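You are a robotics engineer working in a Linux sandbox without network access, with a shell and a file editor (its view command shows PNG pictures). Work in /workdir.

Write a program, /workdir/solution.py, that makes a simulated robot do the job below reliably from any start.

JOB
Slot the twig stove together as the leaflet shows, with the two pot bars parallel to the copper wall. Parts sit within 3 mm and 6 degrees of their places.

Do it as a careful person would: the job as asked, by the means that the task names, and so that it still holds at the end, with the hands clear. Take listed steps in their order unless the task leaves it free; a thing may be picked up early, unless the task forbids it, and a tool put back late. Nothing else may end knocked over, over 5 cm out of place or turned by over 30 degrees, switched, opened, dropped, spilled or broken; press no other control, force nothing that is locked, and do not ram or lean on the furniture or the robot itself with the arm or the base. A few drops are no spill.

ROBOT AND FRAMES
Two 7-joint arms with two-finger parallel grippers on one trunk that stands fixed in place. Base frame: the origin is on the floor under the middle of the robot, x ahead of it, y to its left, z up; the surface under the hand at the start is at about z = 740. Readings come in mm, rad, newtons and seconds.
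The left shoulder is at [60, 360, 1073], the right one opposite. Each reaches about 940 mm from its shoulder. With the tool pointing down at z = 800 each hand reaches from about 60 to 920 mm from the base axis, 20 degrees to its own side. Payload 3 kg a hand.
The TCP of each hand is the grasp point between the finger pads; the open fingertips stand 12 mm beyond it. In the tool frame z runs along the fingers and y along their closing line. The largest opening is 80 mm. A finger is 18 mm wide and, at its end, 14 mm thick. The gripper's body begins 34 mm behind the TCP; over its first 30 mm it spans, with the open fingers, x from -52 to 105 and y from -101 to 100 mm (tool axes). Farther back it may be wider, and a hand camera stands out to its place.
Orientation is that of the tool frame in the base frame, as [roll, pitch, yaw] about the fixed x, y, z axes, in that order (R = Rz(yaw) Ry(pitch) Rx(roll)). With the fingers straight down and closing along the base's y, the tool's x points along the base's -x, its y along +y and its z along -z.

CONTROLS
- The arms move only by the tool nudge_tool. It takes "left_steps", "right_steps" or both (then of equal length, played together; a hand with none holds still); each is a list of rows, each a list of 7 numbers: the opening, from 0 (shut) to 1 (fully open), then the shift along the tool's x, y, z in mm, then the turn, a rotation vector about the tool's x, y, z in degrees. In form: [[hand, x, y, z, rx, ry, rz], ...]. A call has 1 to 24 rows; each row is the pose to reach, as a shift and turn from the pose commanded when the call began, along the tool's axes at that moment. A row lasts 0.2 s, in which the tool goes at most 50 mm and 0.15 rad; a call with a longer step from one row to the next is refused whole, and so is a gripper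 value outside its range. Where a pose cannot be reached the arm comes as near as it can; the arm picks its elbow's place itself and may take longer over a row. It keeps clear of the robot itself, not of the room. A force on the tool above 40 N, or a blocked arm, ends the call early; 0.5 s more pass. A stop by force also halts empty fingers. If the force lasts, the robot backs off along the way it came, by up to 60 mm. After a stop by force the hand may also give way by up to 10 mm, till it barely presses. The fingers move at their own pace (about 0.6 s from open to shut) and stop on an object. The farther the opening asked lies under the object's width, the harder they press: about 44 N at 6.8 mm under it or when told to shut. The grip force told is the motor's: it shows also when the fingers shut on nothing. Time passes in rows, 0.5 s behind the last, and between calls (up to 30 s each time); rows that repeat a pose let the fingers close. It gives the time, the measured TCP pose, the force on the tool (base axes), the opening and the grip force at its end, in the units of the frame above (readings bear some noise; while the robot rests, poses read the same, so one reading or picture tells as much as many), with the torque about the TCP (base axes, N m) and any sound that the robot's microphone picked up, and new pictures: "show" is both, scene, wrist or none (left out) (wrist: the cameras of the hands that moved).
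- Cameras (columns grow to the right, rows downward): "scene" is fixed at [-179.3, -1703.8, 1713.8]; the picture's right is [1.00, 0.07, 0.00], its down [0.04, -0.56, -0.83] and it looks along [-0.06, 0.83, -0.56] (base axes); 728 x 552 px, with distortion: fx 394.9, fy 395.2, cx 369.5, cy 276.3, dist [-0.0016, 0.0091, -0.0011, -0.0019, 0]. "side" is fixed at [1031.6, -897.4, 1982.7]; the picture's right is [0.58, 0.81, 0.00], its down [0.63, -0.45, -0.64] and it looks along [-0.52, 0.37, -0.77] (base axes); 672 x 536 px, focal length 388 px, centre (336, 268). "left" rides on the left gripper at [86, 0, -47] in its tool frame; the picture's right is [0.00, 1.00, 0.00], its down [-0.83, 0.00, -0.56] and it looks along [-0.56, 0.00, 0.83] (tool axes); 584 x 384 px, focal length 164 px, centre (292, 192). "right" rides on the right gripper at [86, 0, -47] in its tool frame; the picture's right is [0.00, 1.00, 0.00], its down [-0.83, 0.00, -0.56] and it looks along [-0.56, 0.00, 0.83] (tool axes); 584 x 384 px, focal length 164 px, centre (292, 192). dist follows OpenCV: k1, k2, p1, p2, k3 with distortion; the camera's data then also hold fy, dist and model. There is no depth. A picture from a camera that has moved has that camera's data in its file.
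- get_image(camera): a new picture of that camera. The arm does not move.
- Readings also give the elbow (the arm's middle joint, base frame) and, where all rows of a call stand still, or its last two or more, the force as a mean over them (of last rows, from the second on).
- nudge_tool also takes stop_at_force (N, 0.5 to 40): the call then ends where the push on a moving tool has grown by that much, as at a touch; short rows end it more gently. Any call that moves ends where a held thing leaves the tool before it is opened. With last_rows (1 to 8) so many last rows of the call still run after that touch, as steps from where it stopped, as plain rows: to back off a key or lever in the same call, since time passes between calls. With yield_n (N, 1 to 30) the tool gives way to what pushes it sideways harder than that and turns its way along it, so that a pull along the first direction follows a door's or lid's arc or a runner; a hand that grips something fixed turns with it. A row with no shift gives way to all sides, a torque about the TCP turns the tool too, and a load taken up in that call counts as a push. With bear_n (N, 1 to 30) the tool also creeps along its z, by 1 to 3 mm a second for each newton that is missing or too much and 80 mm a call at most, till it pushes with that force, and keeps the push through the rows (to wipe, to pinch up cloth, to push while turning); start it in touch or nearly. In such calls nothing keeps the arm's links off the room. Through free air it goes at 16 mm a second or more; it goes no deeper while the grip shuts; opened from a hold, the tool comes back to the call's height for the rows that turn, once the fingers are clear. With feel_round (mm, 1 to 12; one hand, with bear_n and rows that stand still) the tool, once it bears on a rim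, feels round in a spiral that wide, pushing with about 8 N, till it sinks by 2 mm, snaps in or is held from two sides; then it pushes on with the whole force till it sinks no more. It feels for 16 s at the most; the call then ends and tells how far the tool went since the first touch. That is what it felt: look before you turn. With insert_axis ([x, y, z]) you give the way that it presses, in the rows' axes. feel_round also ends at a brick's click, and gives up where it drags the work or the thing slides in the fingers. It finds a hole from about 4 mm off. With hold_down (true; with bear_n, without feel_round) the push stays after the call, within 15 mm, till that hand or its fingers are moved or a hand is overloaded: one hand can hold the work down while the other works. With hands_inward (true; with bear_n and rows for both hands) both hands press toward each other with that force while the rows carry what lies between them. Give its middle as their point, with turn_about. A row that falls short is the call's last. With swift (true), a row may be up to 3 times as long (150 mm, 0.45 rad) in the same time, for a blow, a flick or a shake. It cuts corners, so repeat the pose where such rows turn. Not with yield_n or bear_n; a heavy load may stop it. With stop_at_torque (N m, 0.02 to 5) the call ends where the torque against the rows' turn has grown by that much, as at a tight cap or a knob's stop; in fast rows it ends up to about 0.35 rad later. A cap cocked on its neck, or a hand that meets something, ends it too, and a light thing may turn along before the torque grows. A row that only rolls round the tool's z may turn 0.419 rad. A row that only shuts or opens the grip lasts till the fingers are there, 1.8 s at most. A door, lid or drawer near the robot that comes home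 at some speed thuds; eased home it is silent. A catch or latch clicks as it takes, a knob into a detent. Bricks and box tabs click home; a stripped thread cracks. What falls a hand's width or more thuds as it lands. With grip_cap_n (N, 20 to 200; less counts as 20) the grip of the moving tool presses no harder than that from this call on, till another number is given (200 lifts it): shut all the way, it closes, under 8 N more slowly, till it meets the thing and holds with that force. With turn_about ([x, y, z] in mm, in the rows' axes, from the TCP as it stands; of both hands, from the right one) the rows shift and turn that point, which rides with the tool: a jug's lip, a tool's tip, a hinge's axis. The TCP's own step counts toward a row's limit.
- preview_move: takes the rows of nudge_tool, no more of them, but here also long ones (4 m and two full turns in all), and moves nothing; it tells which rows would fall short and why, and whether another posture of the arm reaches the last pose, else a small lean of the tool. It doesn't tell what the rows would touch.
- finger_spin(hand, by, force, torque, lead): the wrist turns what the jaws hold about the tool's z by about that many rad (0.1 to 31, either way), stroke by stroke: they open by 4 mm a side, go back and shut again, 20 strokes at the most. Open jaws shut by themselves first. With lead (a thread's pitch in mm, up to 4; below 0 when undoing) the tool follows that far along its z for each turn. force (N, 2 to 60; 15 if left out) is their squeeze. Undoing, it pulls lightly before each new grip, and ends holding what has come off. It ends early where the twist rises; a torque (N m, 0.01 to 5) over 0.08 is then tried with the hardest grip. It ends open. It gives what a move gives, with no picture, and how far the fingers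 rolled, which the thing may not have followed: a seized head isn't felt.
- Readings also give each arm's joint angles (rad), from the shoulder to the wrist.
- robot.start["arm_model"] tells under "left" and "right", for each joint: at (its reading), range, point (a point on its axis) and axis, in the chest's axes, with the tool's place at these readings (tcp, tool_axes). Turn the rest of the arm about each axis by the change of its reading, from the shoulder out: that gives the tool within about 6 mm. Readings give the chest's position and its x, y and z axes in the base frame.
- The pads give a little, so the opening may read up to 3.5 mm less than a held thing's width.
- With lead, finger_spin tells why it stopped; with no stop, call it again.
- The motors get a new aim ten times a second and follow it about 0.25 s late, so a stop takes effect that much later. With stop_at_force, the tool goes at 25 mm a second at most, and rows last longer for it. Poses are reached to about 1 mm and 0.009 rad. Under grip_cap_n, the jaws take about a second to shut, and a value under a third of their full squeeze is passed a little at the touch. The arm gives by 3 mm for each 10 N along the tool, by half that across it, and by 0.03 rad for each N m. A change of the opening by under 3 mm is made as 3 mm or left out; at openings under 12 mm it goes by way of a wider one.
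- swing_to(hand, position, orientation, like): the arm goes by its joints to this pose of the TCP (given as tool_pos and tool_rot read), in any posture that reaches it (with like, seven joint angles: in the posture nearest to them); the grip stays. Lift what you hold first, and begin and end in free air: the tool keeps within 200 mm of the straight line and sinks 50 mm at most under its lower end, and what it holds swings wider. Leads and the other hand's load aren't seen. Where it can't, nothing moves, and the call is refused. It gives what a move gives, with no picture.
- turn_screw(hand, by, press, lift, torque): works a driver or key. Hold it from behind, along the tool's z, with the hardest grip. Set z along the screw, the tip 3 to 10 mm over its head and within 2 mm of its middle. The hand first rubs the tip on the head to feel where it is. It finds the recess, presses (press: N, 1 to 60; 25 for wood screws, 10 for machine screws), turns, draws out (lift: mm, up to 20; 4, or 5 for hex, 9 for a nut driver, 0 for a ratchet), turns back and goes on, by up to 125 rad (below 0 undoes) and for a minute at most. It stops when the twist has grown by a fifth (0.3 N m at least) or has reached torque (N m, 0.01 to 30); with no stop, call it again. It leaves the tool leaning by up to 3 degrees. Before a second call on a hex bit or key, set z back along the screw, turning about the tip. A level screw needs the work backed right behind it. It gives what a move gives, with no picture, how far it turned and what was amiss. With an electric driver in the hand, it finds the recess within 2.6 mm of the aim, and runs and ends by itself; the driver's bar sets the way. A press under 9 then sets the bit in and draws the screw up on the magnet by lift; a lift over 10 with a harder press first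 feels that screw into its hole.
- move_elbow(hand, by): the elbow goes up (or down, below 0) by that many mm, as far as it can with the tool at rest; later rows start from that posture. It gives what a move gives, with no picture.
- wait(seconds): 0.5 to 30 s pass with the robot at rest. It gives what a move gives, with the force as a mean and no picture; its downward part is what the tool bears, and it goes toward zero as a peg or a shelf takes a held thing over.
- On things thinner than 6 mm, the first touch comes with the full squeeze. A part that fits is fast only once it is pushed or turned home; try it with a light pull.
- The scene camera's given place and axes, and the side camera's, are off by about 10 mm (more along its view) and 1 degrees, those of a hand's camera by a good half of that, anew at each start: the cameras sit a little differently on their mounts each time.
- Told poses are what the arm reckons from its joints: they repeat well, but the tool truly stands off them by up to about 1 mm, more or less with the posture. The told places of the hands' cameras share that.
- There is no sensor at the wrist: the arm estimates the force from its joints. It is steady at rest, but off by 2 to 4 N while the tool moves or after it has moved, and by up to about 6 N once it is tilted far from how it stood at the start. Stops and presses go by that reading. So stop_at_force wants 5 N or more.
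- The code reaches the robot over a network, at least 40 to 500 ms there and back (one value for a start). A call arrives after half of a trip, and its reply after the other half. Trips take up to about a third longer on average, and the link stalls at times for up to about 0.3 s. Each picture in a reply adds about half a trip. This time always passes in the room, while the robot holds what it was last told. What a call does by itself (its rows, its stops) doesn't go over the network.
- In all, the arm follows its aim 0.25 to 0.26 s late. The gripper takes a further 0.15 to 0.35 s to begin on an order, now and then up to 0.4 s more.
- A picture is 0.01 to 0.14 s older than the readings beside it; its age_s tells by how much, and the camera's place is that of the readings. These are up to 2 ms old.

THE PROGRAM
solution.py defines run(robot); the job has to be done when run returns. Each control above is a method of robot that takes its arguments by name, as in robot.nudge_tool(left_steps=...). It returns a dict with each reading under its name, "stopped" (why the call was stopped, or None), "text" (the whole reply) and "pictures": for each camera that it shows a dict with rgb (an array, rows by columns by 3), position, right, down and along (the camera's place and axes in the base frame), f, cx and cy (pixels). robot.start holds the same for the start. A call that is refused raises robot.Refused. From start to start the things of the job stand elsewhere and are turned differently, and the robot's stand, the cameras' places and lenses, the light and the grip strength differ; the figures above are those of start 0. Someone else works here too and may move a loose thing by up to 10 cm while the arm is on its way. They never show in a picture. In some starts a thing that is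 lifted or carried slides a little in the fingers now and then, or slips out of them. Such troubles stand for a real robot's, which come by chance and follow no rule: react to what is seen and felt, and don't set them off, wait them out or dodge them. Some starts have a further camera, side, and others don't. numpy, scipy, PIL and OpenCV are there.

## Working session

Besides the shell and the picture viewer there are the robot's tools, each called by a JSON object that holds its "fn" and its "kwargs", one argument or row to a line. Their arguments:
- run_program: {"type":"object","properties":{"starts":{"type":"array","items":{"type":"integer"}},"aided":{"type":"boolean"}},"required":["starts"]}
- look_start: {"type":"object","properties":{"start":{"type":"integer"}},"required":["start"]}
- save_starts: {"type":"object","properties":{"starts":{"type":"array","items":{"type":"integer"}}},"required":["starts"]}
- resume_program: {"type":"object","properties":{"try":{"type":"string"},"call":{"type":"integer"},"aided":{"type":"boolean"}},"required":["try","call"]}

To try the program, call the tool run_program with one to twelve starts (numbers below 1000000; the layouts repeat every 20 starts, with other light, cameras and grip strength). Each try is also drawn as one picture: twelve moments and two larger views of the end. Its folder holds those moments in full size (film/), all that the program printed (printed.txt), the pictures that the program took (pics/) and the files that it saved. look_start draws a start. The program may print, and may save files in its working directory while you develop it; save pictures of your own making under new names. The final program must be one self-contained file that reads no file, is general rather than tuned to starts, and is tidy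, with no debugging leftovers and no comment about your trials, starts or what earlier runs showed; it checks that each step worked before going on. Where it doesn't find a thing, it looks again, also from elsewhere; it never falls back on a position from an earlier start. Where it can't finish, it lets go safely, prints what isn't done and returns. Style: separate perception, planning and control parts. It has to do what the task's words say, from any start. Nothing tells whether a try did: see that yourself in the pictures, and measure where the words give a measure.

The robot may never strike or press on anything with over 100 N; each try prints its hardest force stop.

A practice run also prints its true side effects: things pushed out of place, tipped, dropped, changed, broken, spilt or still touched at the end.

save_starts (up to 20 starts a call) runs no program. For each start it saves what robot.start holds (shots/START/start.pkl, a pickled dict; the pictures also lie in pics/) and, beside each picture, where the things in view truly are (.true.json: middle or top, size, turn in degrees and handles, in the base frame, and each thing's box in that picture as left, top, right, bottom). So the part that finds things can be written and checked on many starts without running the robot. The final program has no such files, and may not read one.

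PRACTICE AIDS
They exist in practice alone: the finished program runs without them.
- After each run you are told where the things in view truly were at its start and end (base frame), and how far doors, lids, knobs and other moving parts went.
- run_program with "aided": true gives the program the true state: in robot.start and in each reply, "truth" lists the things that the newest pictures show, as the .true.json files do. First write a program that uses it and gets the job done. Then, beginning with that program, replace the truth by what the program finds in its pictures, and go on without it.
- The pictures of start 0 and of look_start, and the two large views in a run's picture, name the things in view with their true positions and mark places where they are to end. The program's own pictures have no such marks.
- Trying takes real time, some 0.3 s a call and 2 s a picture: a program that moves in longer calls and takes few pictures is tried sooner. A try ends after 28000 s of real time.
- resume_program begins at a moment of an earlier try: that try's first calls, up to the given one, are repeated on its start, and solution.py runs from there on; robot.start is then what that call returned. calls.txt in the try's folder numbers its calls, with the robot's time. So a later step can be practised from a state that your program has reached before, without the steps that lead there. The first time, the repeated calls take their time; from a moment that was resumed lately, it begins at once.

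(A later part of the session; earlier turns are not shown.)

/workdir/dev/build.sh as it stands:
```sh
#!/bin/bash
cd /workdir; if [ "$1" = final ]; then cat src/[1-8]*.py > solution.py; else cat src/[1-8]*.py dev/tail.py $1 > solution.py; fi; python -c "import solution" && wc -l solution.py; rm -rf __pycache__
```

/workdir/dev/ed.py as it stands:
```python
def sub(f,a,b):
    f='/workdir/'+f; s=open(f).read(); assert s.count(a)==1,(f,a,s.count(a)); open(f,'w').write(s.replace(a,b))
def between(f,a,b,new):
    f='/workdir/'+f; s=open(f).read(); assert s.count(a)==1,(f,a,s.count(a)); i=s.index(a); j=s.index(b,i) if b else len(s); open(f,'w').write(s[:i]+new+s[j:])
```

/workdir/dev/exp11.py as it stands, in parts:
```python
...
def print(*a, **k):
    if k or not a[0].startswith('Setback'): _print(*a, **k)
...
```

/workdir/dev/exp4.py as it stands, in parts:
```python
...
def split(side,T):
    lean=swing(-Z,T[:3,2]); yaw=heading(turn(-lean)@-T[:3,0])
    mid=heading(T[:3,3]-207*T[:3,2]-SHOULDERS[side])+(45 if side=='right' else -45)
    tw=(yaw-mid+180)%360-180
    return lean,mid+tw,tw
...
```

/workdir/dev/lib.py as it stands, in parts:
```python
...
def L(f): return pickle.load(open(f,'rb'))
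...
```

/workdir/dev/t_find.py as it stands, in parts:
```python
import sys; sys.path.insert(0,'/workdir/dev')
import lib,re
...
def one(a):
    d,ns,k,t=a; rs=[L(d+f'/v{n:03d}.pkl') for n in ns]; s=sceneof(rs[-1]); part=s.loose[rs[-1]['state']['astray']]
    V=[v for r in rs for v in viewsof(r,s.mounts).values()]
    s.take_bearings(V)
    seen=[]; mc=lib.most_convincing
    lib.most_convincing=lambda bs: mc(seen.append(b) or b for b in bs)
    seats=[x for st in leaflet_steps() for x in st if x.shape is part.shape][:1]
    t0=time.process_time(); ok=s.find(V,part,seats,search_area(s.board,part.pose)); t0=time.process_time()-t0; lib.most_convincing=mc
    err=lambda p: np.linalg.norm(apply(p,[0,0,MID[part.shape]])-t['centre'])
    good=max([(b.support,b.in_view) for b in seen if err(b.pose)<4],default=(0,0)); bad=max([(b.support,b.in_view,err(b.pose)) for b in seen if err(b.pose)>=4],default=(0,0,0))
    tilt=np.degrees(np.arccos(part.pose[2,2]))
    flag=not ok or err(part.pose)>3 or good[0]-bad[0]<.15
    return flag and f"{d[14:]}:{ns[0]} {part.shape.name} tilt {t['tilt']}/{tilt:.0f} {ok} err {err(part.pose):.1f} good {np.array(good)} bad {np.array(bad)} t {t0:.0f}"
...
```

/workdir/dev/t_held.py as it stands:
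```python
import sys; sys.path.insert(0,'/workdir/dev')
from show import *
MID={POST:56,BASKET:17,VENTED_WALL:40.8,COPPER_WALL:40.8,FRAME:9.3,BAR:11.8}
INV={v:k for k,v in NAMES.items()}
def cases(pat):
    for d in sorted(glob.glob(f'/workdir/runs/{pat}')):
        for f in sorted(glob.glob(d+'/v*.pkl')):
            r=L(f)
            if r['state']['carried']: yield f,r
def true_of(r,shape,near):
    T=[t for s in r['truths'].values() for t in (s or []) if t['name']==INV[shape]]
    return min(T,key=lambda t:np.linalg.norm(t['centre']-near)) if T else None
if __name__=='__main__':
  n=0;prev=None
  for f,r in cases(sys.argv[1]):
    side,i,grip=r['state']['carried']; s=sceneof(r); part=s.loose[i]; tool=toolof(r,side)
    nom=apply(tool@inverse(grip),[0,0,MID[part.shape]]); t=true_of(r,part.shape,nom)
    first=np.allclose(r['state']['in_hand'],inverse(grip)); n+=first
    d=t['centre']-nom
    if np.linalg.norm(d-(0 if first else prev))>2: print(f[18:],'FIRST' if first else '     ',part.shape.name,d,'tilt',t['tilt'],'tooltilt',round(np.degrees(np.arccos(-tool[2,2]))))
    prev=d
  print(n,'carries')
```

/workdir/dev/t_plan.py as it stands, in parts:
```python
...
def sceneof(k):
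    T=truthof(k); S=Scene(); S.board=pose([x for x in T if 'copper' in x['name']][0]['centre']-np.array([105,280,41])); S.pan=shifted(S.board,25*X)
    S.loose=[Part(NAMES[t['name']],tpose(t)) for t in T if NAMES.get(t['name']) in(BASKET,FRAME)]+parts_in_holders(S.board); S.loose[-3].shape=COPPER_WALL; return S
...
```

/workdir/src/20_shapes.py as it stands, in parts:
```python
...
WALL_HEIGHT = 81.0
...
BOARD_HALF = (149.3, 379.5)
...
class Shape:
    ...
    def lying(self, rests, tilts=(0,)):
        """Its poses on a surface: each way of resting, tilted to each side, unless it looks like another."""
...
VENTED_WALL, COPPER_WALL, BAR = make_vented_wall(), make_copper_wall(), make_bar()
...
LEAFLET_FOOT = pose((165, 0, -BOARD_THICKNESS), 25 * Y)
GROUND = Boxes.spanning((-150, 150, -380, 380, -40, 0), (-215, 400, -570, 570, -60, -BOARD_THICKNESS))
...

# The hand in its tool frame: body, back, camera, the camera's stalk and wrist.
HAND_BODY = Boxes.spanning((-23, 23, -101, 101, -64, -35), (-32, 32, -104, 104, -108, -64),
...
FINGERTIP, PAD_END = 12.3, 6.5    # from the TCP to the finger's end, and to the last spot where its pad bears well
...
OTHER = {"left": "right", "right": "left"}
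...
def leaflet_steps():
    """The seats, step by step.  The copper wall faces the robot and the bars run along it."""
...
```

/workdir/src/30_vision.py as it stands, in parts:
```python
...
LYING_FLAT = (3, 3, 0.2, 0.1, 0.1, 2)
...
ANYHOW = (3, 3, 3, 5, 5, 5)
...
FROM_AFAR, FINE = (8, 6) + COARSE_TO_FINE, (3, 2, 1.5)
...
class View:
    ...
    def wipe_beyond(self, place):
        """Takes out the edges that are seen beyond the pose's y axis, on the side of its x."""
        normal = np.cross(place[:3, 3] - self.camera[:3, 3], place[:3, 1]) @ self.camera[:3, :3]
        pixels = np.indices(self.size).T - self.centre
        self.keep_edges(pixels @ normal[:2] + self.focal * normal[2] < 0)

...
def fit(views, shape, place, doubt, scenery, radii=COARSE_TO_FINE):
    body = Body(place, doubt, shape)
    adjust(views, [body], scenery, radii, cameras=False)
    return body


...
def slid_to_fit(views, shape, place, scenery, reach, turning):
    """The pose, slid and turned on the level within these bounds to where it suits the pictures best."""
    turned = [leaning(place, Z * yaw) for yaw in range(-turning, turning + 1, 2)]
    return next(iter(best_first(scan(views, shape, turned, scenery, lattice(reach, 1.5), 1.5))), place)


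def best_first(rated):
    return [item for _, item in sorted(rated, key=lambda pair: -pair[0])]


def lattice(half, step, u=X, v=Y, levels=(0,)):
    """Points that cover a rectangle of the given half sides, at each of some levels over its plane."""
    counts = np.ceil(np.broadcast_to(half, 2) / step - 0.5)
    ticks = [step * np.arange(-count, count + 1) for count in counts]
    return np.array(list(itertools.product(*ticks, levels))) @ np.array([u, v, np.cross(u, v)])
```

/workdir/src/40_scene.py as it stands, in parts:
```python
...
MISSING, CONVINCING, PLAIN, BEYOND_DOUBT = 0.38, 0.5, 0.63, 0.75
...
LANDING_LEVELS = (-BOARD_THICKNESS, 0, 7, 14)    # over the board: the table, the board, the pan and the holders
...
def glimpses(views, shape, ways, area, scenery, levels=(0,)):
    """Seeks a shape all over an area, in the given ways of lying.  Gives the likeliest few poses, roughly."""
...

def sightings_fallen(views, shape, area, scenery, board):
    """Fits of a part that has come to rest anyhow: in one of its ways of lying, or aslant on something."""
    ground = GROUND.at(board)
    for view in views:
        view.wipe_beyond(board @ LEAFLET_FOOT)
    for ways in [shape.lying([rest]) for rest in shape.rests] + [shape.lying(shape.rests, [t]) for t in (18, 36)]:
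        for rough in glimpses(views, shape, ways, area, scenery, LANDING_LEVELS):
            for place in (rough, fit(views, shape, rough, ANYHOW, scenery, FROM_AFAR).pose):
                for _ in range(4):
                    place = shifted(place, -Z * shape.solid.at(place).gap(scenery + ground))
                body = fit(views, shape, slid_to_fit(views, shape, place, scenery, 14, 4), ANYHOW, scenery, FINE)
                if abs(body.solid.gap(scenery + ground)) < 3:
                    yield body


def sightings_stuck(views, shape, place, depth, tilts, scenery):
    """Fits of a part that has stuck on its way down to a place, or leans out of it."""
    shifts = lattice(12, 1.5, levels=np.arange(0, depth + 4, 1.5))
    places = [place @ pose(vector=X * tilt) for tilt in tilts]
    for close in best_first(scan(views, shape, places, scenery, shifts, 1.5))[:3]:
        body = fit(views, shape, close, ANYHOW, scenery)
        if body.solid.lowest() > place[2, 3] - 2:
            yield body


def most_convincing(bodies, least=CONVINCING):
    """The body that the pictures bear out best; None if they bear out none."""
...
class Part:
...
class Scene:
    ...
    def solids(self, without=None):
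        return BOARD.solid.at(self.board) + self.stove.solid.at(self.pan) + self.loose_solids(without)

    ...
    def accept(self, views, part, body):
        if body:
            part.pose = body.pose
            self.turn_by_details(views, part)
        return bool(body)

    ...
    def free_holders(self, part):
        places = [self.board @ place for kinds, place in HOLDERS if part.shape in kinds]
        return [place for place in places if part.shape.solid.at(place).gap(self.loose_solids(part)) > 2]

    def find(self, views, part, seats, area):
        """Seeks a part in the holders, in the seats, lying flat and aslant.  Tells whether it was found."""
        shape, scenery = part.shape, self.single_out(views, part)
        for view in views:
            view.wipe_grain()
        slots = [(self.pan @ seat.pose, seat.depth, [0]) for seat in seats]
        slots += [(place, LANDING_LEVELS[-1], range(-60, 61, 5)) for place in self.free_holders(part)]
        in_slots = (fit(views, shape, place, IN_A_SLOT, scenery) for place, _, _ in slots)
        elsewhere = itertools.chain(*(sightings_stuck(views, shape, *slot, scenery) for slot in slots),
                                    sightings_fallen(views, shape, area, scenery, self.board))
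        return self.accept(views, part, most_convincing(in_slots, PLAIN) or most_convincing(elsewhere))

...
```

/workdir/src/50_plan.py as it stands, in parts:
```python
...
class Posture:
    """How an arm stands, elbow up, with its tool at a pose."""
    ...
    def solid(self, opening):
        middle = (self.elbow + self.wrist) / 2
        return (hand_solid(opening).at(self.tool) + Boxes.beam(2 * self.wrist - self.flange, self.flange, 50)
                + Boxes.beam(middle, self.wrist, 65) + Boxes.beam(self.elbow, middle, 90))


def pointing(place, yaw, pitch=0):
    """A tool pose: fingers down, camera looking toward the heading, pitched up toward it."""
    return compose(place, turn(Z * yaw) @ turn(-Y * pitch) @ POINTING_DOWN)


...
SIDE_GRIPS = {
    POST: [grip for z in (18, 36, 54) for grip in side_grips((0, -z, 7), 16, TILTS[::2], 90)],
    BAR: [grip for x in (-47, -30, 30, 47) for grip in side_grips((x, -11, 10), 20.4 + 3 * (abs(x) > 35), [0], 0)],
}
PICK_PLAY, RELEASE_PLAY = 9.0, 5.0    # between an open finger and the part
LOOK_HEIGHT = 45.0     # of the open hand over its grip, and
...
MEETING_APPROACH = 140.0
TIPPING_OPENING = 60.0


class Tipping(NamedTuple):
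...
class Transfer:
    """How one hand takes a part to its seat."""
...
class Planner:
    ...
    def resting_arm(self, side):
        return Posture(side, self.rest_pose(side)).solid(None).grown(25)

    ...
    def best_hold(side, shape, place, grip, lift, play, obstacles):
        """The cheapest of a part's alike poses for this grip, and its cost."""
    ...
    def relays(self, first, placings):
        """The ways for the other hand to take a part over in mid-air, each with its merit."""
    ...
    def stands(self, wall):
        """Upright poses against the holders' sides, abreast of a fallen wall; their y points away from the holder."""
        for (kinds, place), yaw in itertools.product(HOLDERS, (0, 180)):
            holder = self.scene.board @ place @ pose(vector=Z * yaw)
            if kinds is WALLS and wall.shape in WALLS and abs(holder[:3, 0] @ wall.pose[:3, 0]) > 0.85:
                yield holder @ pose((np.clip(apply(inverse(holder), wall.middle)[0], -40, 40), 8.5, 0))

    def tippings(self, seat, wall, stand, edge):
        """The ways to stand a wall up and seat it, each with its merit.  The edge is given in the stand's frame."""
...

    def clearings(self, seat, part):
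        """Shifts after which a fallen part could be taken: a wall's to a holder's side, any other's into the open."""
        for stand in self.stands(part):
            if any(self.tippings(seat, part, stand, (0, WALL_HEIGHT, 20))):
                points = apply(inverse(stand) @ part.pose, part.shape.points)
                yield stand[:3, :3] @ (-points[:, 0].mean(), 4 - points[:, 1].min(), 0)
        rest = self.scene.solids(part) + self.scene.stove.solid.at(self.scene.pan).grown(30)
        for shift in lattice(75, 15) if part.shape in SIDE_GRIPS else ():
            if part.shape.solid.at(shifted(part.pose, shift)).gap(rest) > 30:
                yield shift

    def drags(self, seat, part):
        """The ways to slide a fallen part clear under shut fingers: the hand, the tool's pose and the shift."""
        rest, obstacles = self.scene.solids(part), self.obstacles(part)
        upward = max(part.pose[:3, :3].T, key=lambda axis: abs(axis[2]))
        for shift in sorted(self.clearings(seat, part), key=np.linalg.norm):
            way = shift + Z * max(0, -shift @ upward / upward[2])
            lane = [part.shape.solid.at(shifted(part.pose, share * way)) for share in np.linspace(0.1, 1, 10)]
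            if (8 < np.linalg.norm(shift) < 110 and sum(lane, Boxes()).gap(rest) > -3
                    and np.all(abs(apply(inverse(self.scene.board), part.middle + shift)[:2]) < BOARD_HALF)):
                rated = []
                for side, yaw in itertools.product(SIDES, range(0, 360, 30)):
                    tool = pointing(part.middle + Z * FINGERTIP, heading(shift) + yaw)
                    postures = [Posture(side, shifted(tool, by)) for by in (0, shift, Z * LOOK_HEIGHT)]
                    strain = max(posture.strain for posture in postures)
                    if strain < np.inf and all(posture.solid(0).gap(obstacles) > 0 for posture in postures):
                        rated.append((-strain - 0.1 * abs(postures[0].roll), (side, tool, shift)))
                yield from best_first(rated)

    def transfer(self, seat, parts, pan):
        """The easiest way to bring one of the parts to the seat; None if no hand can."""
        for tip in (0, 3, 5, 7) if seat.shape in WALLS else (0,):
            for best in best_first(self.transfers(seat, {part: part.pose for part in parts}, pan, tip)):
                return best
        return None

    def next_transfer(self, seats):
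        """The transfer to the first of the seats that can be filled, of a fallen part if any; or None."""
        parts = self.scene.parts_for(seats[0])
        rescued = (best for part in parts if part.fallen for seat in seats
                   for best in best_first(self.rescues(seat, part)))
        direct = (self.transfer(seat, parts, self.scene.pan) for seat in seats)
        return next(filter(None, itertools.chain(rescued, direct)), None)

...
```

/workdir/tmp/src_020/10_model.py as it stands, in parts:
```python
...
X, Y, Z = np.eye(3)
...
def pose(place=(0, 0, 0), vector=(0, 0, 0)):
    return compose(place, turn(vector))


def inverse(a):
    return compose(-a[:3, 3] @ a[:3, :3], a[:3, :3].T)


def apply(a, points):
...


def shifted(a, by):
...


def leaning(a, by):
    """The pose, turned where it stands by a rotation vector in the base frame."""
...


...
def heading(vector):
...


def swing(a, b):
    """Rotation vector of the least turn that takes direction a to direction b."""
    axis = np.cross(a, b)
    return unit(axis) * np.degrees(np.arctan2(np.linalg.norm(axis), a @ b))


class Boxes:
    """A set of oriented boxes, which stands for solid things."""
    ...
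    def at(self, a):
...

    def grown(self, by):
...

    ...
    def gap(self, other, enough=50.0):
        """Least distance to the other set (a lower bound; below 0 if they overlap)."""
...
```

```bash
cd /workdir; cat > /tmp/e.py <<'E'
import sys; sys.path.insert(0,'/workdir/dev')
from ed import *
sub('src/40_scene.py','''        slots = [(self.pan @ seat.pose, seat.depth, [0]) for seat in seats]
        slots += [(place, LANDING_LEVELS[-1], range(-60, 61, 5)) for place in self.free_holders(part)]
''','''        slots = [(place, LANDING_LEVELS[-1], range(-60, 61, 5)) for place in self.free_holders(part)]
        slots += [(self.pan @ seat.pose, seat.depth, [0]) for seat in seats]
''')
sub('dev/t_find.py',"seats=[x for st in leaflet_steps() for x in st if x.shape is part.shape][:1]","seats=[x for i,x in enumerate(sum(leaflet_steps(),[])) if x.shape is part.shape and i not in rs[-1]['state']['filled']]")
E
python /tmp/e.py; cd dev; python drops.py >/dev/null; time OMP_NUM_THREADS=1 timeout 1500 python t_find.py 'wall' > /tmp/find.txt; cat /tmp/find.txt
```

```text
multiprocessing.pool.RemoteTraceback: 
"""
Traceback (most recent call last):
  File "/workdir/dev/t_find.py", line 12, in one
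    t0=time.process_time(); ok=s.find(V,part,seats,search_area(s.board,part.pose)); t0=time.process_time()-t0; lib.most_convincing=mc
                               ~~~~~~^^^^^^^^^^^^^^^^^^^^^^^^^^^^^^^^^^^^^^^^^^^^^
  File "/workdir/src/40_scene.py", line 284, in find
    return self.accept(views, part, most_convincing(in_slots, PLAIN) or most_convincing(elsewhere))
                                    ~~~~~~~~~~~~~~~^^^^^^^^^^^^^^^^^
TypeError: one.<locals>.<lambda>() takes 1 positional argument but 2 were given
"""

The above exception was the direct cause of the following exception:

Traceback (most recent call last):
  File "/workdir/dev/t_find.py", line 19, in <module>
    for l in Pool(2).imap(one,[x for x in L('/workdir/tmp/drops.pkl') if len(sys.argv)<2 or re.search(sys.argv[1],f"{x[0]}:{x[1][0]} {x[3]['name']}")]):
             ~~~~~~~~~~~~^^^^^^^^^^^^^^^^^^^^^^^^^^^^^^^^^^^^^^^^^^^^^^^^^^^^^^^^^^^^^^^^^^^^^^^^^^^^^^^^^^^^^^^^^^^^^^^^^^^^^^^^^^^^^^^^^^^^^^^^^^^^^^
TypeError: one.<locals>.<lambda>() takes 1 positional argument but 2 were given

real	0m1.348s
user	0m1.586s
sys	0m0.310s
```

```bash
cd /workdir; cat > /tmp/e.py <<'E'
import sys; sys.path.insert(0,'/workdir/dev')
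from ed import *
sub('dev/t_find.py',"lambda bs: mc(seen.append(b) or b for b in bs)","lambda bs,*a: mc((seen.append(b) or b for b in bs),*a)")
f='src/50_plan.py'
between(f,'    def clearings(self','    def transfer(self','''    def clearings(self, seat, part):
        """Shifts after which a fallen part could be taken, shortest first: to a holder's side, or into the open."""
        shifts = []
        for stand in self.stands(part):
            if any(self.tippings(seat, part, stand, (0, WALL_HEIGHT, 20))):
                points = apply(inverse(stand) @ part.pose, part.shape.points)
                shifts.append(stand[:3, :3] @ (-points[:, 0].mean(), 3 - points[:, 1].min(), 0))
        yield from sorted(shifts, key=np.linalg.norm)
        rest = self.scene.solids(part).grown(10)
        for shift in sorted(lattice(90, 15), key=np.linalg.norm):
            if any(self.best_hold(side, part.shape, shifted(part.pose, shift), grip, 50, PICK_PLAY, rest)[0] < 40
                   for side in SIDES for grip in SIDE_GRIPS.get(part.shape, ())):
                yield shift

    def drags(self, seat, part):
        """The ways to slide a fallen part clear under shut fingers: the hand, the tool's pose and the shift."""
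        rest, obstacles = self.scene.solids(part), self.obstacles(part)
        upward = max(part.pose[:3, :3].T, key=lambda axis: abs(axis[2]))
        spot = part.middle + part.pose[:3, 0] * BESIDE_THE_WINDOW * (part.shape is COPPER_WALL)
        for shift in self.clearings(seat, part):
            way = shift + Z * max(0, -shift @ upward / upward[2])
            lane = [part.shape.solid.at(shifted(part.pose, share * way)) for share in np.linspace(0.1, 1, 10)]
            if (8 < np.linalg.norm(shift) < 110 and sum(lane, Boxes()).gap(rest) > -3
                    and np.all(abs(apply(inverse(self.scene.board), part.middle + shift)[:2]) < BOARD_HALF)):
                rated = []
                for side, yaw in itertools.product(SIDES, range(0, 360, 30)):
                    tool = pointing(spot + Z * FINGERTIP, heading(shift) + yaw)
                    postures = [Posture(side, shifted(tool, by)) for by in (0, shift, Z * LOOK_HEIGHT)]
                    strain = max(posture.strain for posture in postures)
                    if strain < np.inf and all(posture.solid(0).gap(obstacles) > 0 for posture in postures):
                        rated.append((-strain - 0.1 * abs(postures[0].roll), (side, tool, shift)))
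                yield from best_first(rated)

''')
sub(f,'TIPPING_OPENING = 60.0\n','TIPPING_OPENING = 60.0\nBESIDE_THE_WINDOW = 38.0    # where the fingers can press on the copper wall\n')
E
python /tmp/e.py; cd dev; cat > t_tip.py <<'E'
from t_held import *
for a in sys.argv[1:]:
    d,n=a.split(':'); r=L(f'/workdir/runs/{d}/v{int(n):03d}.pkl'); s=sceneof(r); part=s.loose[r['state']['astray']]; P=Planner(s)
    seat=[x for i,x in enumerate(sum(leaflet_steps(),[])) if x.shape is part.shape and i not in r['state']['filled']][0]
    t=time.process_time(); dr=next(P.drags(seat,part),None); print(a,part.middle,dr and (dr[0],dr[2]),time.process_time()-t)
    if dr: part.pose=shifted(part.pose,dr[2]); print(bool(P.next_transfer([seat])))
E
python t_tip.py 022_start12:90 022_start15:65 022_start3:83; time OMP_NUM_THREADS=1 timeout 560 python t_find.py 'wall' > /tmp/find.txt; cat /tmp/find.txt
```

```text
022_start12:90 [ 783.42 -231.42  752.39] ('right', array([-45.,   0.,   0.])) 0.42225975299999996
True
022_start15:65 [ 629.3  -176.88  752.7 ] ('right', array([-45.,   0.,   0.])) 0.6401231650000001
False
022_start3:83 [ 778.86 -233.07  751.77] ('right', array([-45.,   0.,   0.])) 0.5142042939999998
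False
013_start14:28 vented wall tilt 46/2 False err 160.5 good [0 0] bad [ 0.42 40.78 286.01] t 23
013_start14:36 copper wall tilt 110/0 False err 187.5 good [0 0] bad [ 0.5 88.68 36.44] t 37
021_start15:23 vented wall tilt 57/58 True err 0.8 good [ 0.66 113.43] bad [ 0.56 58.46 243.19] t 20
021_start15:35 vented wall tilt 3/4 True err 14.8 good [0 0] bad [ 0.74 129.5 14.76] t 23
021_start7:30 vented wall tilt 87/93 True err 1.1 good [ 0.61 312.44] bad [ 0.52 148.12 160.11] t 23
022_start12:40 copper wall tilt 110/111 True err 1.0 good [ 0.63 215.11] bad [ 0.66 130.86 326.79] t 31
022_start15:23 vented wall tilt 57/58 True err 0.3 good [ 0.67 112.94] bad [ 0.64 68.21 242.56] t 21
022_start9:68 copper wall tilt 99/0 False err 146.4 good [ 0.46 301.46] bad [ 0.47 136.74 191.26] t 32
real	4m4.833s
user	6m51.005s
sys	0m2.655s
```

```bash
cd /workdir/dev; cat >> t_tip.py <<'E'
    for side in SIDES:
        around=P.obstacles(part)
        placings = list(P.placings(OTHER[side], seat, s.pan, around + P.resting_arm(side)))
        for grip in SIDE_GRIPS[part.shape]:
            c,src=P.best_hold(side, part.shape, part.pose, grip, 50, PICK_PLAY, around + P.resting_arm(OTHER[side]))
            if c<np.inf: print(side,len(placings),grip.pose[:3,3],c,len(list(P.relays(Transfer(side, part, seat, grip, src, None, 0 * X),placings))))
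E
python t_tip.py 022_start12:90 022_start15:65 022_start3:83
```

```text
022_start12:90 [ 783.42 -231.42  752.39] ('right', array([-45.,   0.,   0.])) 0.40906207699999997
True
right 27 [-47.  10.  11.] 5.724754124856496 43
right 27 [-47.  10.  11.] 14.173945505728806 26
022_start15:65 [ 629.3  -176.88  752.7 ] ('right', array([-45.,   0.,   0.])) 0.6724229290000001
False
022_start3:83 [ 778.86 -233.07  751.77] ('right', array([-45.,   0.,   0.])) 0.5383541490000003
False
```

```bash
cd /workdir; cat > /tmp/e.py <<'E'
import sys; sys.path.insert(0,'/workdir/dev')
from ed import *
f='src/40_scene.py'
between(f,'def sightings_fallen(','def sightings_stuck','''def let_down(shape, place, solids):
    for _ in range(4):
        place = shifted(place, -Z * shape.solid.at(place).gap(solids))
    return place


def fit_at_rest(views, shape, place, scenery, board):
    """Fits a fallen part.  It has to lie flat where it is on the board with nothing to lean on."""
    solids = scenery + GROUND.at(board)
    place = slid_to_fit(views, shape, let_down(shape, place, solids), scenery, 14, 4)
    body = fit(views, shape, place, ANYHOW, scenery, FINE)
    if body.solid.gap(scenery) > 3 and within_board(board, apply(body.pose, shape.points)):
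        place = let_down(shape, leaning(body.pose, swing(upward_axis(body.pose), Z)), solids)
        body = fit(views, shape, place, (np.reshape(LYING_FLAT, (2, 3)) @ place[:3, :3] ** 2).ravel(), scenery, FINE)
    return body


def sightings_fallen(views, shape, area, scenery, board):
    """Fits of a part that has come to rest anyhow: in one of its ways of lying, or aslant on something."""
    for view in views:
        view.wipe_beyond(board @ LEAFLET_FOOT)
    for ways in [shape.lying([rest]) for rest in shape.rests] + [shape.lying(shape.rests, [t]) for t in (18, 36)]:
        for rough in glimpses(views, shape, ways, area, scenery, LANDING_LEVELS):
            for place in (rough, fit(views, shape, rough, ANYHOW, scenery, FROM_AFAR).pose):
                body = fit_at_rest(views, shape, place, scenery, board)
                if abs(body.solid.gap(scenery + GROUND.at(board))) < 3:
                    yield body


''')
sub('src/10_model.py','def swing(a, b):','''def upward_axis(a):
    """Of a pose's axes and their opposites, the one that points up most."""
    return max((*a[:3, :3].T, *-a[:3, :3].T), key=Z.dot)


def swing(a, b):''')
sub('src/20_shapes.py','''# The hand in its tool frame''','''
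def within_board(board, points):
    return np.all(abs(apply(inverse(board), points)[..., :2]) < BOARD_HALF)


# The hand in its tool frame''')
f='src/50_plan.py'
sub(f,"        upward = max(part.pose[:3, :3].T, key=lambda axis: abs(axis[2]))\n","")
sub(f,"rest, obstacles = self.scene.solids(part), self.obstacles(part)\n        spot","rest, obstacles, upward = self.scene.solids(part), self.obstacles(part), upward_axis(part.pose)\n        spot")
sub(f,"np.all(abs(apply(inverse(self.scene.board), part.middle + shift)[:2]) < BOARD_HALF)","within_board(self.scene.board, part.middle + shift)")
sub('dev/t_find.py',"flag=not ok or err(part.pose)>3 or good[0]-bad[0]<.15","flag=not ok or err(part.pose)>3 or abs(abs(tilt-90)-abs(t['tilt']-90))>4")
E
python /tmp/e.py; cd dev;  time OMP_NUM_THREADS=1 timeout 1500 python t_find.py > /tmp/find.txt; cat /tmp/find.txt
```

```text
013_start14:16 corner post tilt 90/75 True err 95.7 good [ 0.72 112.43] bad [ 0.77 131.1 95.74] t 29
013_start14:28 vented wall tilt 46/2 False err 160.5 good [0 0] bad [ 0.42 40.78 286.01] t 19
013_start14:36 copper wall tilt 110/0 False err 187.5 good [0 0] bad [ 0.5 88.68 36.44] t 33
013_start14:40 top frame tilt 9/0 False err 138.8 good [0 0] bad [ 0.49 400.13 9.73] t 28
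013_start6:43 top frame tilt 20/0 False err 126.9 good [0 0] bad [ 0.45 354.39 17.89] t 29
013_start6:51 pot bar tilt 90/96 True err 23.5 good [0 0] bad [ 0.79 240.98 23.45] t 6
013_start9:23 corner post tilt 0/0 True err 4.0 good [ 0.7 78.6] bad [ 0.57 82.93 17.77] t 34
013_start9:43 pot bar tilt 0/3 True err 3.2 good [ 0.64 29.36] bad [ 0.16 59.79 361.35] t 0
013_start9:47 pot bar tilt 0/3 True err 55.1 good [ 0.72 35.24] bad [ 0.87 71.19 55.05] t 0
017_start13:10 corner post tilt 90/90 True err 9.2 good [0 0] bad [ 0.8 155.39 9.17] t 6
019_start13:22 pot bar tilt 90/76 True err 2.0 good [ 0.78 243.23] bad [ 0.6 116.66 109.91] t 55
020_start58:43 pot bar tilt 90/18 True err 91.4 good [0 0] bad [ 0.57 55.52 91.4 ] t 31
020_start64:49 pot bar tilt 90/43 True err 262.9 good [0 0] bad [ 0.54 79.15 262.91] t 34
021_start12:95 pot bar tilt 90/79 True err 2.0 good [ 0.86 227.93] bad [ 0.2 138.09 83.04] t 2
021_start15:35 vented wall tilt 3/4 True err 14.8 good [0 0] bad [ 0.74 129.5 14.76] t 12
021_start6:79 pot bar tilt 90/77 True err 1.8 good [ 0.82 221.92] bad [ 0.24 80.94 24.21] t 1
021_start7:103 pot bar tilt 121/9 True err 66.3 good [0 0] bad [ 0.68 45.5 66.26] t 0
022_start15:54 pot bar tilt 90/76 True err 1.8 good [ 0.86 216.63] bad [ 0.2 11.7 336.94] t 1
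022_start3:77 pot bar tilt 90/82 True err 1.2 good [ 0.84 201.19] bad [ 0.09 12.03 292.72] t 1
022_start9:68 copper wall tilt 99/0 False err 146.4 good [ 0.46 301.46] bad [ 0.39 53.64 384.33] t 17
real	8m53.919s
user	16m56.368s
sys	0m4.442s
```

```bash
cd /workdir; cat > /tmp/e.py <<'E'
import sys; sys.path.insert(0,'/workdir/dev')
from ed import *
f='src/40_scene.py'
between(f,'def fit_at_rest(','def sightings_stuck','''def flattened(views, body, scenery, ground):
    """The fit of a fallen part as lying flat on the ground, unless the pictures plainly prefer it as it is."""
    place = let_down(body.shape, leaning(body.pose, swing(upward_axis(body.pose), Z)), ground)
    doubt = np.reshape(LYING_FLAT, (2, 3)) @ place[:3, :3] ** 2
    flat = fit(views, body.shape, slid_to_fit(views, body.shape, place, scenery, 5, 0), doubt.ravel(), scenery, FINE)
    return flat if flat.support > body.support - 0.12 else body


def sightings_fallen(views, shape, area, scenery, board):
    """Fits of a part that has come to rest anyhow: in one of its ways of lying, or aslant on something."""
    solids = scenery + GROUND.at(board)
    for view in views:
        view.wipe_beyond(board @ LEAFLET_FOOT)
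    for ways in [shape.lying([rest]) for rest in shape.rests] + [shape.lying(shape.rests, [t]) for t in (18, 36)]:
        for rough in glimpses(views, shape, ways, area, scenery, LANDING_LEVELS):
            for place in (rough, fit(views, shape, rough, ANYHOW, scenery, FROM_AFAR).pose):
                place = slid_to_fit(views, shape, let_down(shape, place, solids), scenery, 14, 4)
                body = fit(views, shape, place, ANYHOW, scenery, FINE)
                if abs(body.solid.gap(solids)) < 3:
                    yield body


''')
sub(f,'''        return self.accept(views, part, most_convincing(in_slots, PLAIN) or most_convincing(elsewhere))
''','''        found = most_convincing(in_slots, PLAIN) or most_convincing(elsewhere)
        if found and Part(shape, found.pose).fallen:
            found = flattened(views, found, scenery, GROUND.at(self.board))
        return self.accept(views, part, found)
''')
sub('src/20_shapes.py','''
def within_board(board, points):
    return np.all(abs(apply(inverse(board), points)[..., :2]) < BOARD_HALF)


''','')
sub('src/50_plan.py',"within_board(self.scene.board, part.middle + shift)","np.all(abs(apply(inverse(self.scene.board), part.middle + shift)[:2]) < BOARD_HALF)")
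E
python /tmp/e.py; cd dev;  time OMP_NUM_THREADS=1 timeout 1500 python t_find.py 'bar|013_start14|020_start57' > /tmp/find.txt; cat /tmp/find.txt
```

```text
013_start14:16 corner post tilt 90/75 True err 95.7 good [ 0.72 112.43] bad [ 0.77 131.1 95.74] t 18
013_start14:28 vented wall tilt 46/2 False err 160.5 good [0 0] bad [ 0.42 40.78 286.01] t 12
013_start14:36 copper wall tilt 110/0 False err 187.5 good [0 0] bad [ 0.5 88.68 36.44] t 17
013_start6:47 pot bar tilt 0/11 True err 2.3 good [ 0.72 200.35] bad [ 0.71 208.35 16.84] t 28
013_start6:51 pot bar tilt 90/96 True err 23.5 good [0 0] bad [ 0.79 240.98 23.45] t 5
013_start9:43 pot bar tilt 0/3 True err 3.2 good [ 0.64 29.36] bad [ 0.16 59.79 361.35] t 0
013_start9:47 pot bar tilt 0/3 True err 55.1 good [ 0.72 35.24] bad [ 0.87 71.19 55.05] t 0
019_start13:22 pot bar tilt 90/95 True err 1.1 good [ 0.88 237.22] bad [ 0.56 92.46 259.92] t 10
020_start58:43 pot bar tilt 90/18 True err 91.4 good [0 0] bad [ 0.57 55.52 91.4 ] t 48
020_start64:49 pot bar tilt 90/43 True err 262.9 good [0 0] bad [ 0.54 79.15 262.91] t 54
020_start64:53 pot bar tilt 110/90 True err 5.0 good [ 0.77 163.98] bad [ 0.51 150.77 20.29] t 31
021_start6:75 pot bar tilt 114/90 True err 4.9 good [ 0.81 122.19] bad [ 0.49 98.43 254.05] t 9
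021_start7:103 pot bar tilt 121/9 True err 66.3 good [0 0] bad [ 0.68 45.5 66.26] t 0
real	3m5.940s
user	6m4.913s
sys	0m1.649s
```

```bash
cd /workdir; cat > /tmp/e.py <<'E'
import sys; sys.path.insert(0,'/workdir/dev')
from ed import *
f='src/40_scene.py'
sub(f,"    return flat if flat.support > body.support - 0.12 else body","    return flat if flat.support > body.support - 0.12 and flat.solid.gap(scenery) > -2 else body")
E
python /tmp/e.py; cd dev;  OMP_NUM_THREADS=1 timeout 1500 python t_find.py '020_start64:53|021_start6:7|022_start.*bar'; cd ..; cat dev/exp10.py; dev/build.sh dev/exp11.py
```

```text
020_start64:53 pot bar tilt 110/121 True err 1.6 good [ 0.77 163.98] bad [ 0.51 150.77 20.29] t 33


_rng = []
_todo = {}
_follow = Arms.follow
def _slipping(A, paths):
    job = _L['job']; t = job.carried
    if not _rng:
        _rng.append(np.random.default_rng(int(abs(A.robot.start['left_tool_pos'][0] * 1000))))
        r = _rng[0]
        _todo.update({BASKET: 0, FRAME: 0, BAR: int(r.integers(2))})
        if r.random() < 0.5: _todo[POST] = int(r.integers(4))
    path = paths.get(t.side) if t else None
    if path and len(path) > 6 and _todo.get(t.part.shape) == sum(s.shape is t.part.shape for s in job.scene.filled):
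        del _todo[t.part.shape]
        k = int(_rng[0].integers(1, len(path) + 1))
        _follow(A, {t.side: path[:k]})
        A.set_opening(t.side, min(80, t.grip.width + 12)); A.set_opening(t.side, 0)
        _log('DROP', t.part.shape.name, k, (A.tool(t.side) @ job.in_hand)[:3, 3])
        raise Setback('injected slip of the ' + t.part.shape.name)
    _follow(A, paths)
Arms.follow = _slipping
SPARE_TRIES = 4
2056 solution.py
```

{"fn": "run_program", "kwargs": {
  "starts": [6,12,15,5],
  "aided": true
}}

```text
start 6: the program ran to its end; ended at 1237 s after 513 calls; force stops 0; side effects: none; picture: runs/023_start6/film.png
truly, at the start (base frame, mm): black fire basket middle [628.0, 181.0, 766.0], turned -102.0 degrees; grooved corner post middle [534.0, -105.0, 805.0], turned -90.0 degrees; grooved corner post middle [534.0, -165.0, 805.0], turned -90.0 degrees; grooved corner post middle [534.0, -225.0, 805.0], turned -90.0 degrees; grooved corner post middle [534.0, -285.0, 805.0], turned -90.0 degrees; vented stove wall middle [540.0, 310.0, 790.0], turned -90.0 degrees; vented stove wall middle [605.0, 310.0, 790.0], turned -90.0 degrees; vented stove wall middle [670.0, 310.0, 790.0], turned -90.0 degrees; copper feed wall middle [734.0, 310.0, 790.0], turned -90.0 degrees; black top frame middle [667.0, -139.0, 758.0], turned -81.0 degrees; pot bar middle [679.0, -255.0, 761.0], turned 0.0 degrees; pot bar middle [679.0, -310.0, 761.0], turned 0.0 degrees; square ash pan middle [654.0, 30.0, 765.0], turned -90.0 degrees; twig stove board middle [629.0, 30.0, 751.0], turned -90.0 degrees; twig stove leaflet middle [914.0, -75.0, 873.0], turned -87.0 degrees
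truly, at the end (base frame, mm): black fire basket middle [653.0, 30.0, 778.0], turned -3.0 degrees; grooved corner post middle [708.0, -24.0, 817.0], turned -90.0 degrees; grooved corner post middle [600.0, -24.0, 817.0], turned -90.0 degrees; grooved corner post middle [707.0, 84.0, 817.0], turned 90.0 degrees; grooved corner post middle [599.0, 85.0, 817.0], turned -90.0 degrees; vented stove wall middle [654.0, 85.0, 822.0], turned -180.0 degrees; vented stove wall middle [654.0, -24.0, 822.0], turned 0.0 degrees; vented stove wall middle [708.0, 30.0, 822.0], turned -90.0 degrees; copper feed wall middle [600.0, 30.0, 822.0], turned -90.0 degrees; black top frame middle [654.0, 31.0, 872.0], turned -90.0 degrees; pot bar middle [632.0, 29.0, 882.0], turned 90.0 degrees; pot bar middle [676.0, 31.0, 878.0], turned 90.0 degrees
The stove is assembled.

start 12: the program ran to its end; ended at 1019 s after 380 calls; force stops 0; side effects: none; picture: runs/023_start12/film.png
truly, at the start (base frame, mm): black fire basket middle [610.0, 61.0, 766.0], turned -122.0 degrees; grooved corner post middle [634.0, -55.0, 805.0], turned -90.0 degrees; grooved corner post middle [634.0, -115.0, 805.0], turned -90.0 degrees; grooved corner post middle [634.0, -175.0, 805.0], turned -90.0 degrees; grooved corner post middle [634.0, -235.0, 805.0], turned -90.0 degrees; vented stove wall middle [640.0, 360.0, 790.0], turned -90.0 degrees; vented stove wall middle [705.0, 360.0, 790.0], turned -90.0 degrees; vented stove wall middle [770.0, 360.0, 790.0], turned -90.0 degrees; copper feed wall middle [834.0, 360.0, 790.0], turned -90.0 degrees; black top frame middle [779.0, -95.0, 758.0], turned -90.0 degrees; pot bar middle [779.0, -205.0, 761.0], turned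 0.0 degrees; pot bar middle [779.0, -260.0, 761.0], turned 0.0 degrees; twig stove board middle [729.0, 80.0, 751.0], turned -90.0 degrees; square ash pan middle [754.0, 80.0, 765.0], turned -90.0 degrees
truly, at the end (base frame, mm): black fire basket middle [755.0, 80.0, 778.0], turned -103.0 degrees; grooved corner post middle [808.0, 134.0, 817.0], turned 0.0 degrees; grooved corner post middle [700.0, 135.0, 817.0], turned 180.0 degrees; grooved corner post middle [700.0, 27.0, 817.0], turned -90.0 degrees; grooved corner post middle [808.0, 26.0, 817.0], turned -180.0 degrees; vented stove wall middle [754.0, 134.0, 822.0], turned 0.0 degrees; vented stove wall middle [808.0, 80.0, 822.0], turned -90.0 degrees; vented stove wall middle [754.0, 27.0, 822.0], turned 0.0 degrees; copper feed wall middle [869.0, 346.0, 754.0], turned -89.0 degrees; black top frame middle [754.0, 80.0, 873.0], turned -90.0 degrees; pot bar middle [775.0, 81.0, 879.0], turned 90.0 degrees; pot bar middle [732.0, 80.0, 879.0], turned 90.0 degrees
Not done; not in place: copper wall

start 15: the program ran to its end; ended at 906 s after 423 calls; force stops 0; side effects: none; picture: runs/023_start15/film.png
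truly, at the start (base frame, mm): black fire basket middle [423.0, 120.0, 765.0], turned -18.0 degrees; grooved corner post middle [484.0, -5.0, 805.0], turned -90.0 degrees; grooved corner post middle [484.0, -65.0, 805.0], turned -90.0 degrees; grooved corner post middle [484.0, -125.0, 805.0], turned -90.0 degrees; grooved corner post middle [484.0, -185.0, 805.0], turned -90.0 degrees; vented stove wall middle [490.0, 410.0, 790.0], turned -90.0 degrees; vented stove wall middle [555.0, 410.0, 790.0], turned -90.0 degrees; vented stove wall middle [620.0, 410.0, 790.0], turned -90.0 degrees; copper feed wall middle [684.0, 410.0, 790.0], turned -90.0 degrees; black top frame middle [592.0, -60.0, 758.0], turned -79.0 degrees; pot bar middle [629.0, -155.0, 761.0], turned 0.0 degrees; pot bar middle [629.0, -210.0, 761.0], turned 0.0 degrees; square ash pan middle [604.0, 130.0, 765.0], turned -90.0 degrees; twig stove board middle [579.0, 130.0, 751.0], turned -90.0 degrees
truly, at the end (base frame, mm): black fire basket middle [605.0, 130.0, 778.0], turned 1.0 degrees; grooved corner post middle [658.0, 184.0, 817.0], turned -90.0 degrees; grooved corner post middle [658.0, 76.0, 817.0], turned -90.0 degrees; grooved corner post middle [550.0, 184.0, 817.0], turned -90.0 degrees; grooved corner post middle [550.0, 76.0, 817.0], turned -90.0 degrees; vented stove wall middle [603.0, 77.0, 822.0], turned 0.0 degrees; vented stove wall middle [604.0, 184.0, 822.0], turned 180.0 degrees; vented stove wall middle [658.0, 130.0, 822.0], turned -90.0 degrees; copper feed wall middle [550.0, 130.0, 822.0], turned -90.0 degrees; black top frame middle [603.0, 130.0, 872.0], turned -90.0 degrees; pot bar middle [581.0, 130.0, 878.0], turned 90.0 degrees; pot bar middle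 [625.0, 130.0, 878.0], turned 90.0 degrees; teal pack towel middle [615.0, -612.0, 761.0], its own corners [[711.0, -531.0, 741.0], [686.0, -605.0, 741.0], [575.0, -714.0, 758.0], [632.0, -541.0, 747.0]], 22% lying open
The stove is assembled.

start 5: the program ran to its end; ended at 653 s after 346 calls; force stops 0; side effects: none; picture: runs/023_start5/film.png
truly, at the start (base frame, mm): black fire basket middle [468.0, 182.0, 764.0], turned 103.0 degrees; grooved corner post middle [534.0, -55.0, 805.0], turned -90.0 degrees; grooved corner post middle [534.0, -115.0, 805.0], turned -90.0 degrees; grooved corner post middle [534.0, -175.0, 805.0], turned -90.0 degrees; grooved corner post middle [534.0, -235.0, 805.0], turned -90.0 degrees; vented stove wall middle [540.0, 360.0, 790.0], turned -90.0 degrees; vented stove wall middle [605.0, 360.0, 790.0], turned -90.0 degrees; vented stove wall middle [670.0, 360.0, 790.0], turned -90.0 degrees; copper feed wall middle [734.0, 360.0, 790.0], turned -90.0 degrees; black top frame middle [684.0, -73.0, 758.0], turned -179.0 degrees; pot bar middle [679.0, -205.0, 761.0], turned 0.0 degrees; pot bar middle [679.0, -260.0, 761.0], turned 0.0 degrees; twig stove board middle [629.0, 80.0, 751.0], turned -90.0 degrees; square ash pan middle [654.0, 80.0, 765.0], turned -90.0 degrees
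truly, at the end (base frame, mm): black fire basket middle [654.0, 80.0, 778.0], turned 128.0 degrees; grooved corner post middle [708.0, 26.0, 817.0], turned -90.0 degrees; grooved corner post middle [600.0, 26.0, 817.0], turned -90.0 degrees; grooved corner post middle [600.0, 134.0, 817.0], turned -90.0 degrees; grooved corner post middle [708.0, 134.0, 817.0], turned -180.0 degrees; vented stove wall middle [654.0, 26.0, 822.0], turned 0.0 degrees; vented stove wall middle [652.0, 360.0, 761.0], turned -90.0 degrees; vented stove wall middle [708.0, 81.0, 822.0], turned -90.0 degrees; copper feed wall middle [600.0, 80.0, 822.0], turned -90.0 degrees; black top frame middle [653.0, 80.0, 872.0], turned -90.0 degrees; pot bar middle [675.0, 80.0, 878.0], turned 90.0 degrees; pot bar middle [632.0, 81.0, 878.0], turned 90.0 degrees
Not done; not in place: vented wall
```

```bash
cd /workdir; python dev/tr2.py 023_start{6,15,5} | sed 's/SEATED Fals; //g; s/SEATED True/OK/g; s/!no hand can bring /!nh/g' | grep -v '^$' | cut -c1-420; grep -v "fit board" runs/023_start6/log.txt | tail -42 | head -22 | sed 's/ j \[.*//' | awk '{$1=$1};1' | cut -c1-130
```

```text
== 023_start6
DROP vented wall; v25 find(666,310,789 t3 e1); !is caught; v29 find(668,309,788 t0 e2); OK; 
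DROP vented wall; v36 find(600,312,790 t5 e4); OK; 
DROP vented wall; v44 find(491,309,750 t90 e2); TIP[530 309]; !fingers missed their grip; v48 find(491,309,750 t90 e1); TIP[530 309]; OK; 
DROP copper wall; v55 find(685,310,762 t74 e1); TIP[725 310]; OK; OK; 
DROP pot bar; v66 find(436,-158,780 t180 e254); !is not seen where it was; v70 find(468,-253,761 t180 e212); OK; !fingers missed their grip; v77 find(682,-225,760 t180 e6); !nh; v80 find(680,-231,773 t180 e12); !fingers missed their grip; v84 find(680,-226,760 t180 e4); !nh; v87 find(679,-227,760 t180 e4); !nh; v90 find(679,-231,758 t180 e3); OK
== 023_start15
DROP vented wall; v24 find(619,410,790 t2 e1); OK; 
DROP vented wall; v31 find(594,410,764 t90 e0); OK; DRAG[-27   0]; !nh; v38 find(577,411,764 t90 e1); DRAG[-11   0]; !nh; v42 find(570,411,762 t107 e1); TIP[610 411]; OK; 
DROP copper wall; v49 find(684,410,789 t0 e1); OK; OK; 
DROP pot bar; v60 find(629,-133,751 t90 e0); OK; DRAG[ 0 30]; !nh; v67 find(630,-104,751 t90 e0); RELAY; OK
== 023_start5
DROP vented wall; v26 find(667,362,789 t2 e1); OK; 
DROP vented wall; v33 find(653,360,762 t74 e1); OK; !nh; v39 find(652,360,762 t74 e2); !nh; v42 find(652,360,763 t74 e2); !nh; v45 find(652,360,762 t74 e1); !nh; v48 find(652,360,762 t74 e2); !nh; v51 find(652,360,763 t74 e2); !nh; v54 find(652,360,763 t74 e2); !nh; v57 find(652,360,763 t74 e2); !nh; !could not be put in; OK; OK; OK; OK
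1183.8 fit pot bar 0.14/36 [-1.64 -0.33 -2.91 -3.34 -3.36 -1.53]
1183.8 fit pot bar 0.00/10 [ 0. 0. 0. 0. -0. -0.]
1183.8 fit pot bar 0.44/178 [-1.31 2.54 -4.13 3.52 0.62 0.87]
1183.8 fit pot bar 0.54/179 [ 0.29 -1.15 -0.53 -6.34 -0.98 -0.53]
1183.8 fit pot bar 0.46/172 [ 0.37 -1.02 -0.13 -3.15 -1.51 -0.93]
1183.8 fit pot bar 0.46/100 [-1.02 -0.36 -2.98 -3.29 -0.13 0.02]
1183.8 fit pot bar 0.43/103 [-0.28 -2.11 -2.67 -8.34 0.34 -0.07]
1183.8 fit pot bar 0.32/126 [ 0.33 -0.47 -0.98 6.21 -5.76 3.45]
1183.8 fit pot bar 0.00/0 [0. 0. 0. 0. 0. 0.]
1183.8 fit pot bar 0.70/212 [ 1.01 0.08 -3.22 6.57 1.36 0.76]
1183.8 fit pot bar 0.78/237 [ 0.65 0.91 -2.84 1.7 -0.07 -1.07]
1183.8 slow find 5.4
1183.8 FIND pot bar True [ 678.91 -230.29 746.16 1.71 -0.04 0.93]
1183.8 slow seek 6.5
1183.8 SEATED False pot bar [ 259.96 47.34 -120.29 -1.3 1.37 -88.99]
1183.8 PLAN pot bar ('right', 0, array([ 678.91, -230.29, 746.16, 1.71, -0.04, 0.93]), array([0., 0., 0.]))
1195.2 mv r 22 [ 679.4 -256.3 816.5] err [ 0.09 -0.23 -0.41] 0.3 w 79.6 F [0.4, 0.1, -0.8]
1198.8 mv l 13 [529.5 131.9 981.8] err [-0.06 -0.21 -0. ] 0.5 w 79.8 F [-0.5, 0.0, -0.1]
1198.8 views 91
1198.8 fit pot bar 0.54/88 [ 0.85 -0.07 2.76 1.41 -1.17 -0.01]
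1201.7 mv r 3 [ 679. -231.4 815.2] err [-0.53 0.2 -0.08] 0.2 w 22.0 F [1.7, -2.3, 0.1]
1204.0 mv r 4 9.0 [ 679.9 -231.6 775.3] err [0.37 0. 0.02] 0.2 w 22.0 F [-0.6, -0.9, 0.4]
```

```bash
cd /workdir; cp -r src tmp/src_023; dev/build.sh; cat dev/sum.py | head -30
```

```text
2019 solution.py
# summary of a batch: setbacks, searches, slides
import re,glob,sys,numpy as np
np.set_printoptions(precision=1,suppress=True)
for f in sorted(glob.glob(f'/workdir/runs/{sys.argv[1]}*/log.txt')):
    on=False; out=[]; prev=None; n=0
    for l in open(f):
        l=re.sub(' +',' ',l.strip())
        if 'SURVEY' in l:
            on=True
            if float(l.split()[0])>30: out.append(l[:40])
        if not on: continue
        m=re.match(r'([\d.]+) INHAND (.*?) \[(.*)\] w (.*)',l)
        if 'PLAN' in l: prev=np.zeros(6); n=0
        if m:
            v=np.array(m[3].split(),float); n+=1
            if abs(v-prev).max()>2.5 or n>2: out.append(f'{m[1]} in hand {m[2]} {v}')
            prev=v
        if 'SETBACK' in l or 'FIND' in l or 'DISLODGED' in l or 'SEATED False' in l: out.append(l[:150])
    print(f.split('/')[3],*out,sep='\n   ')
```

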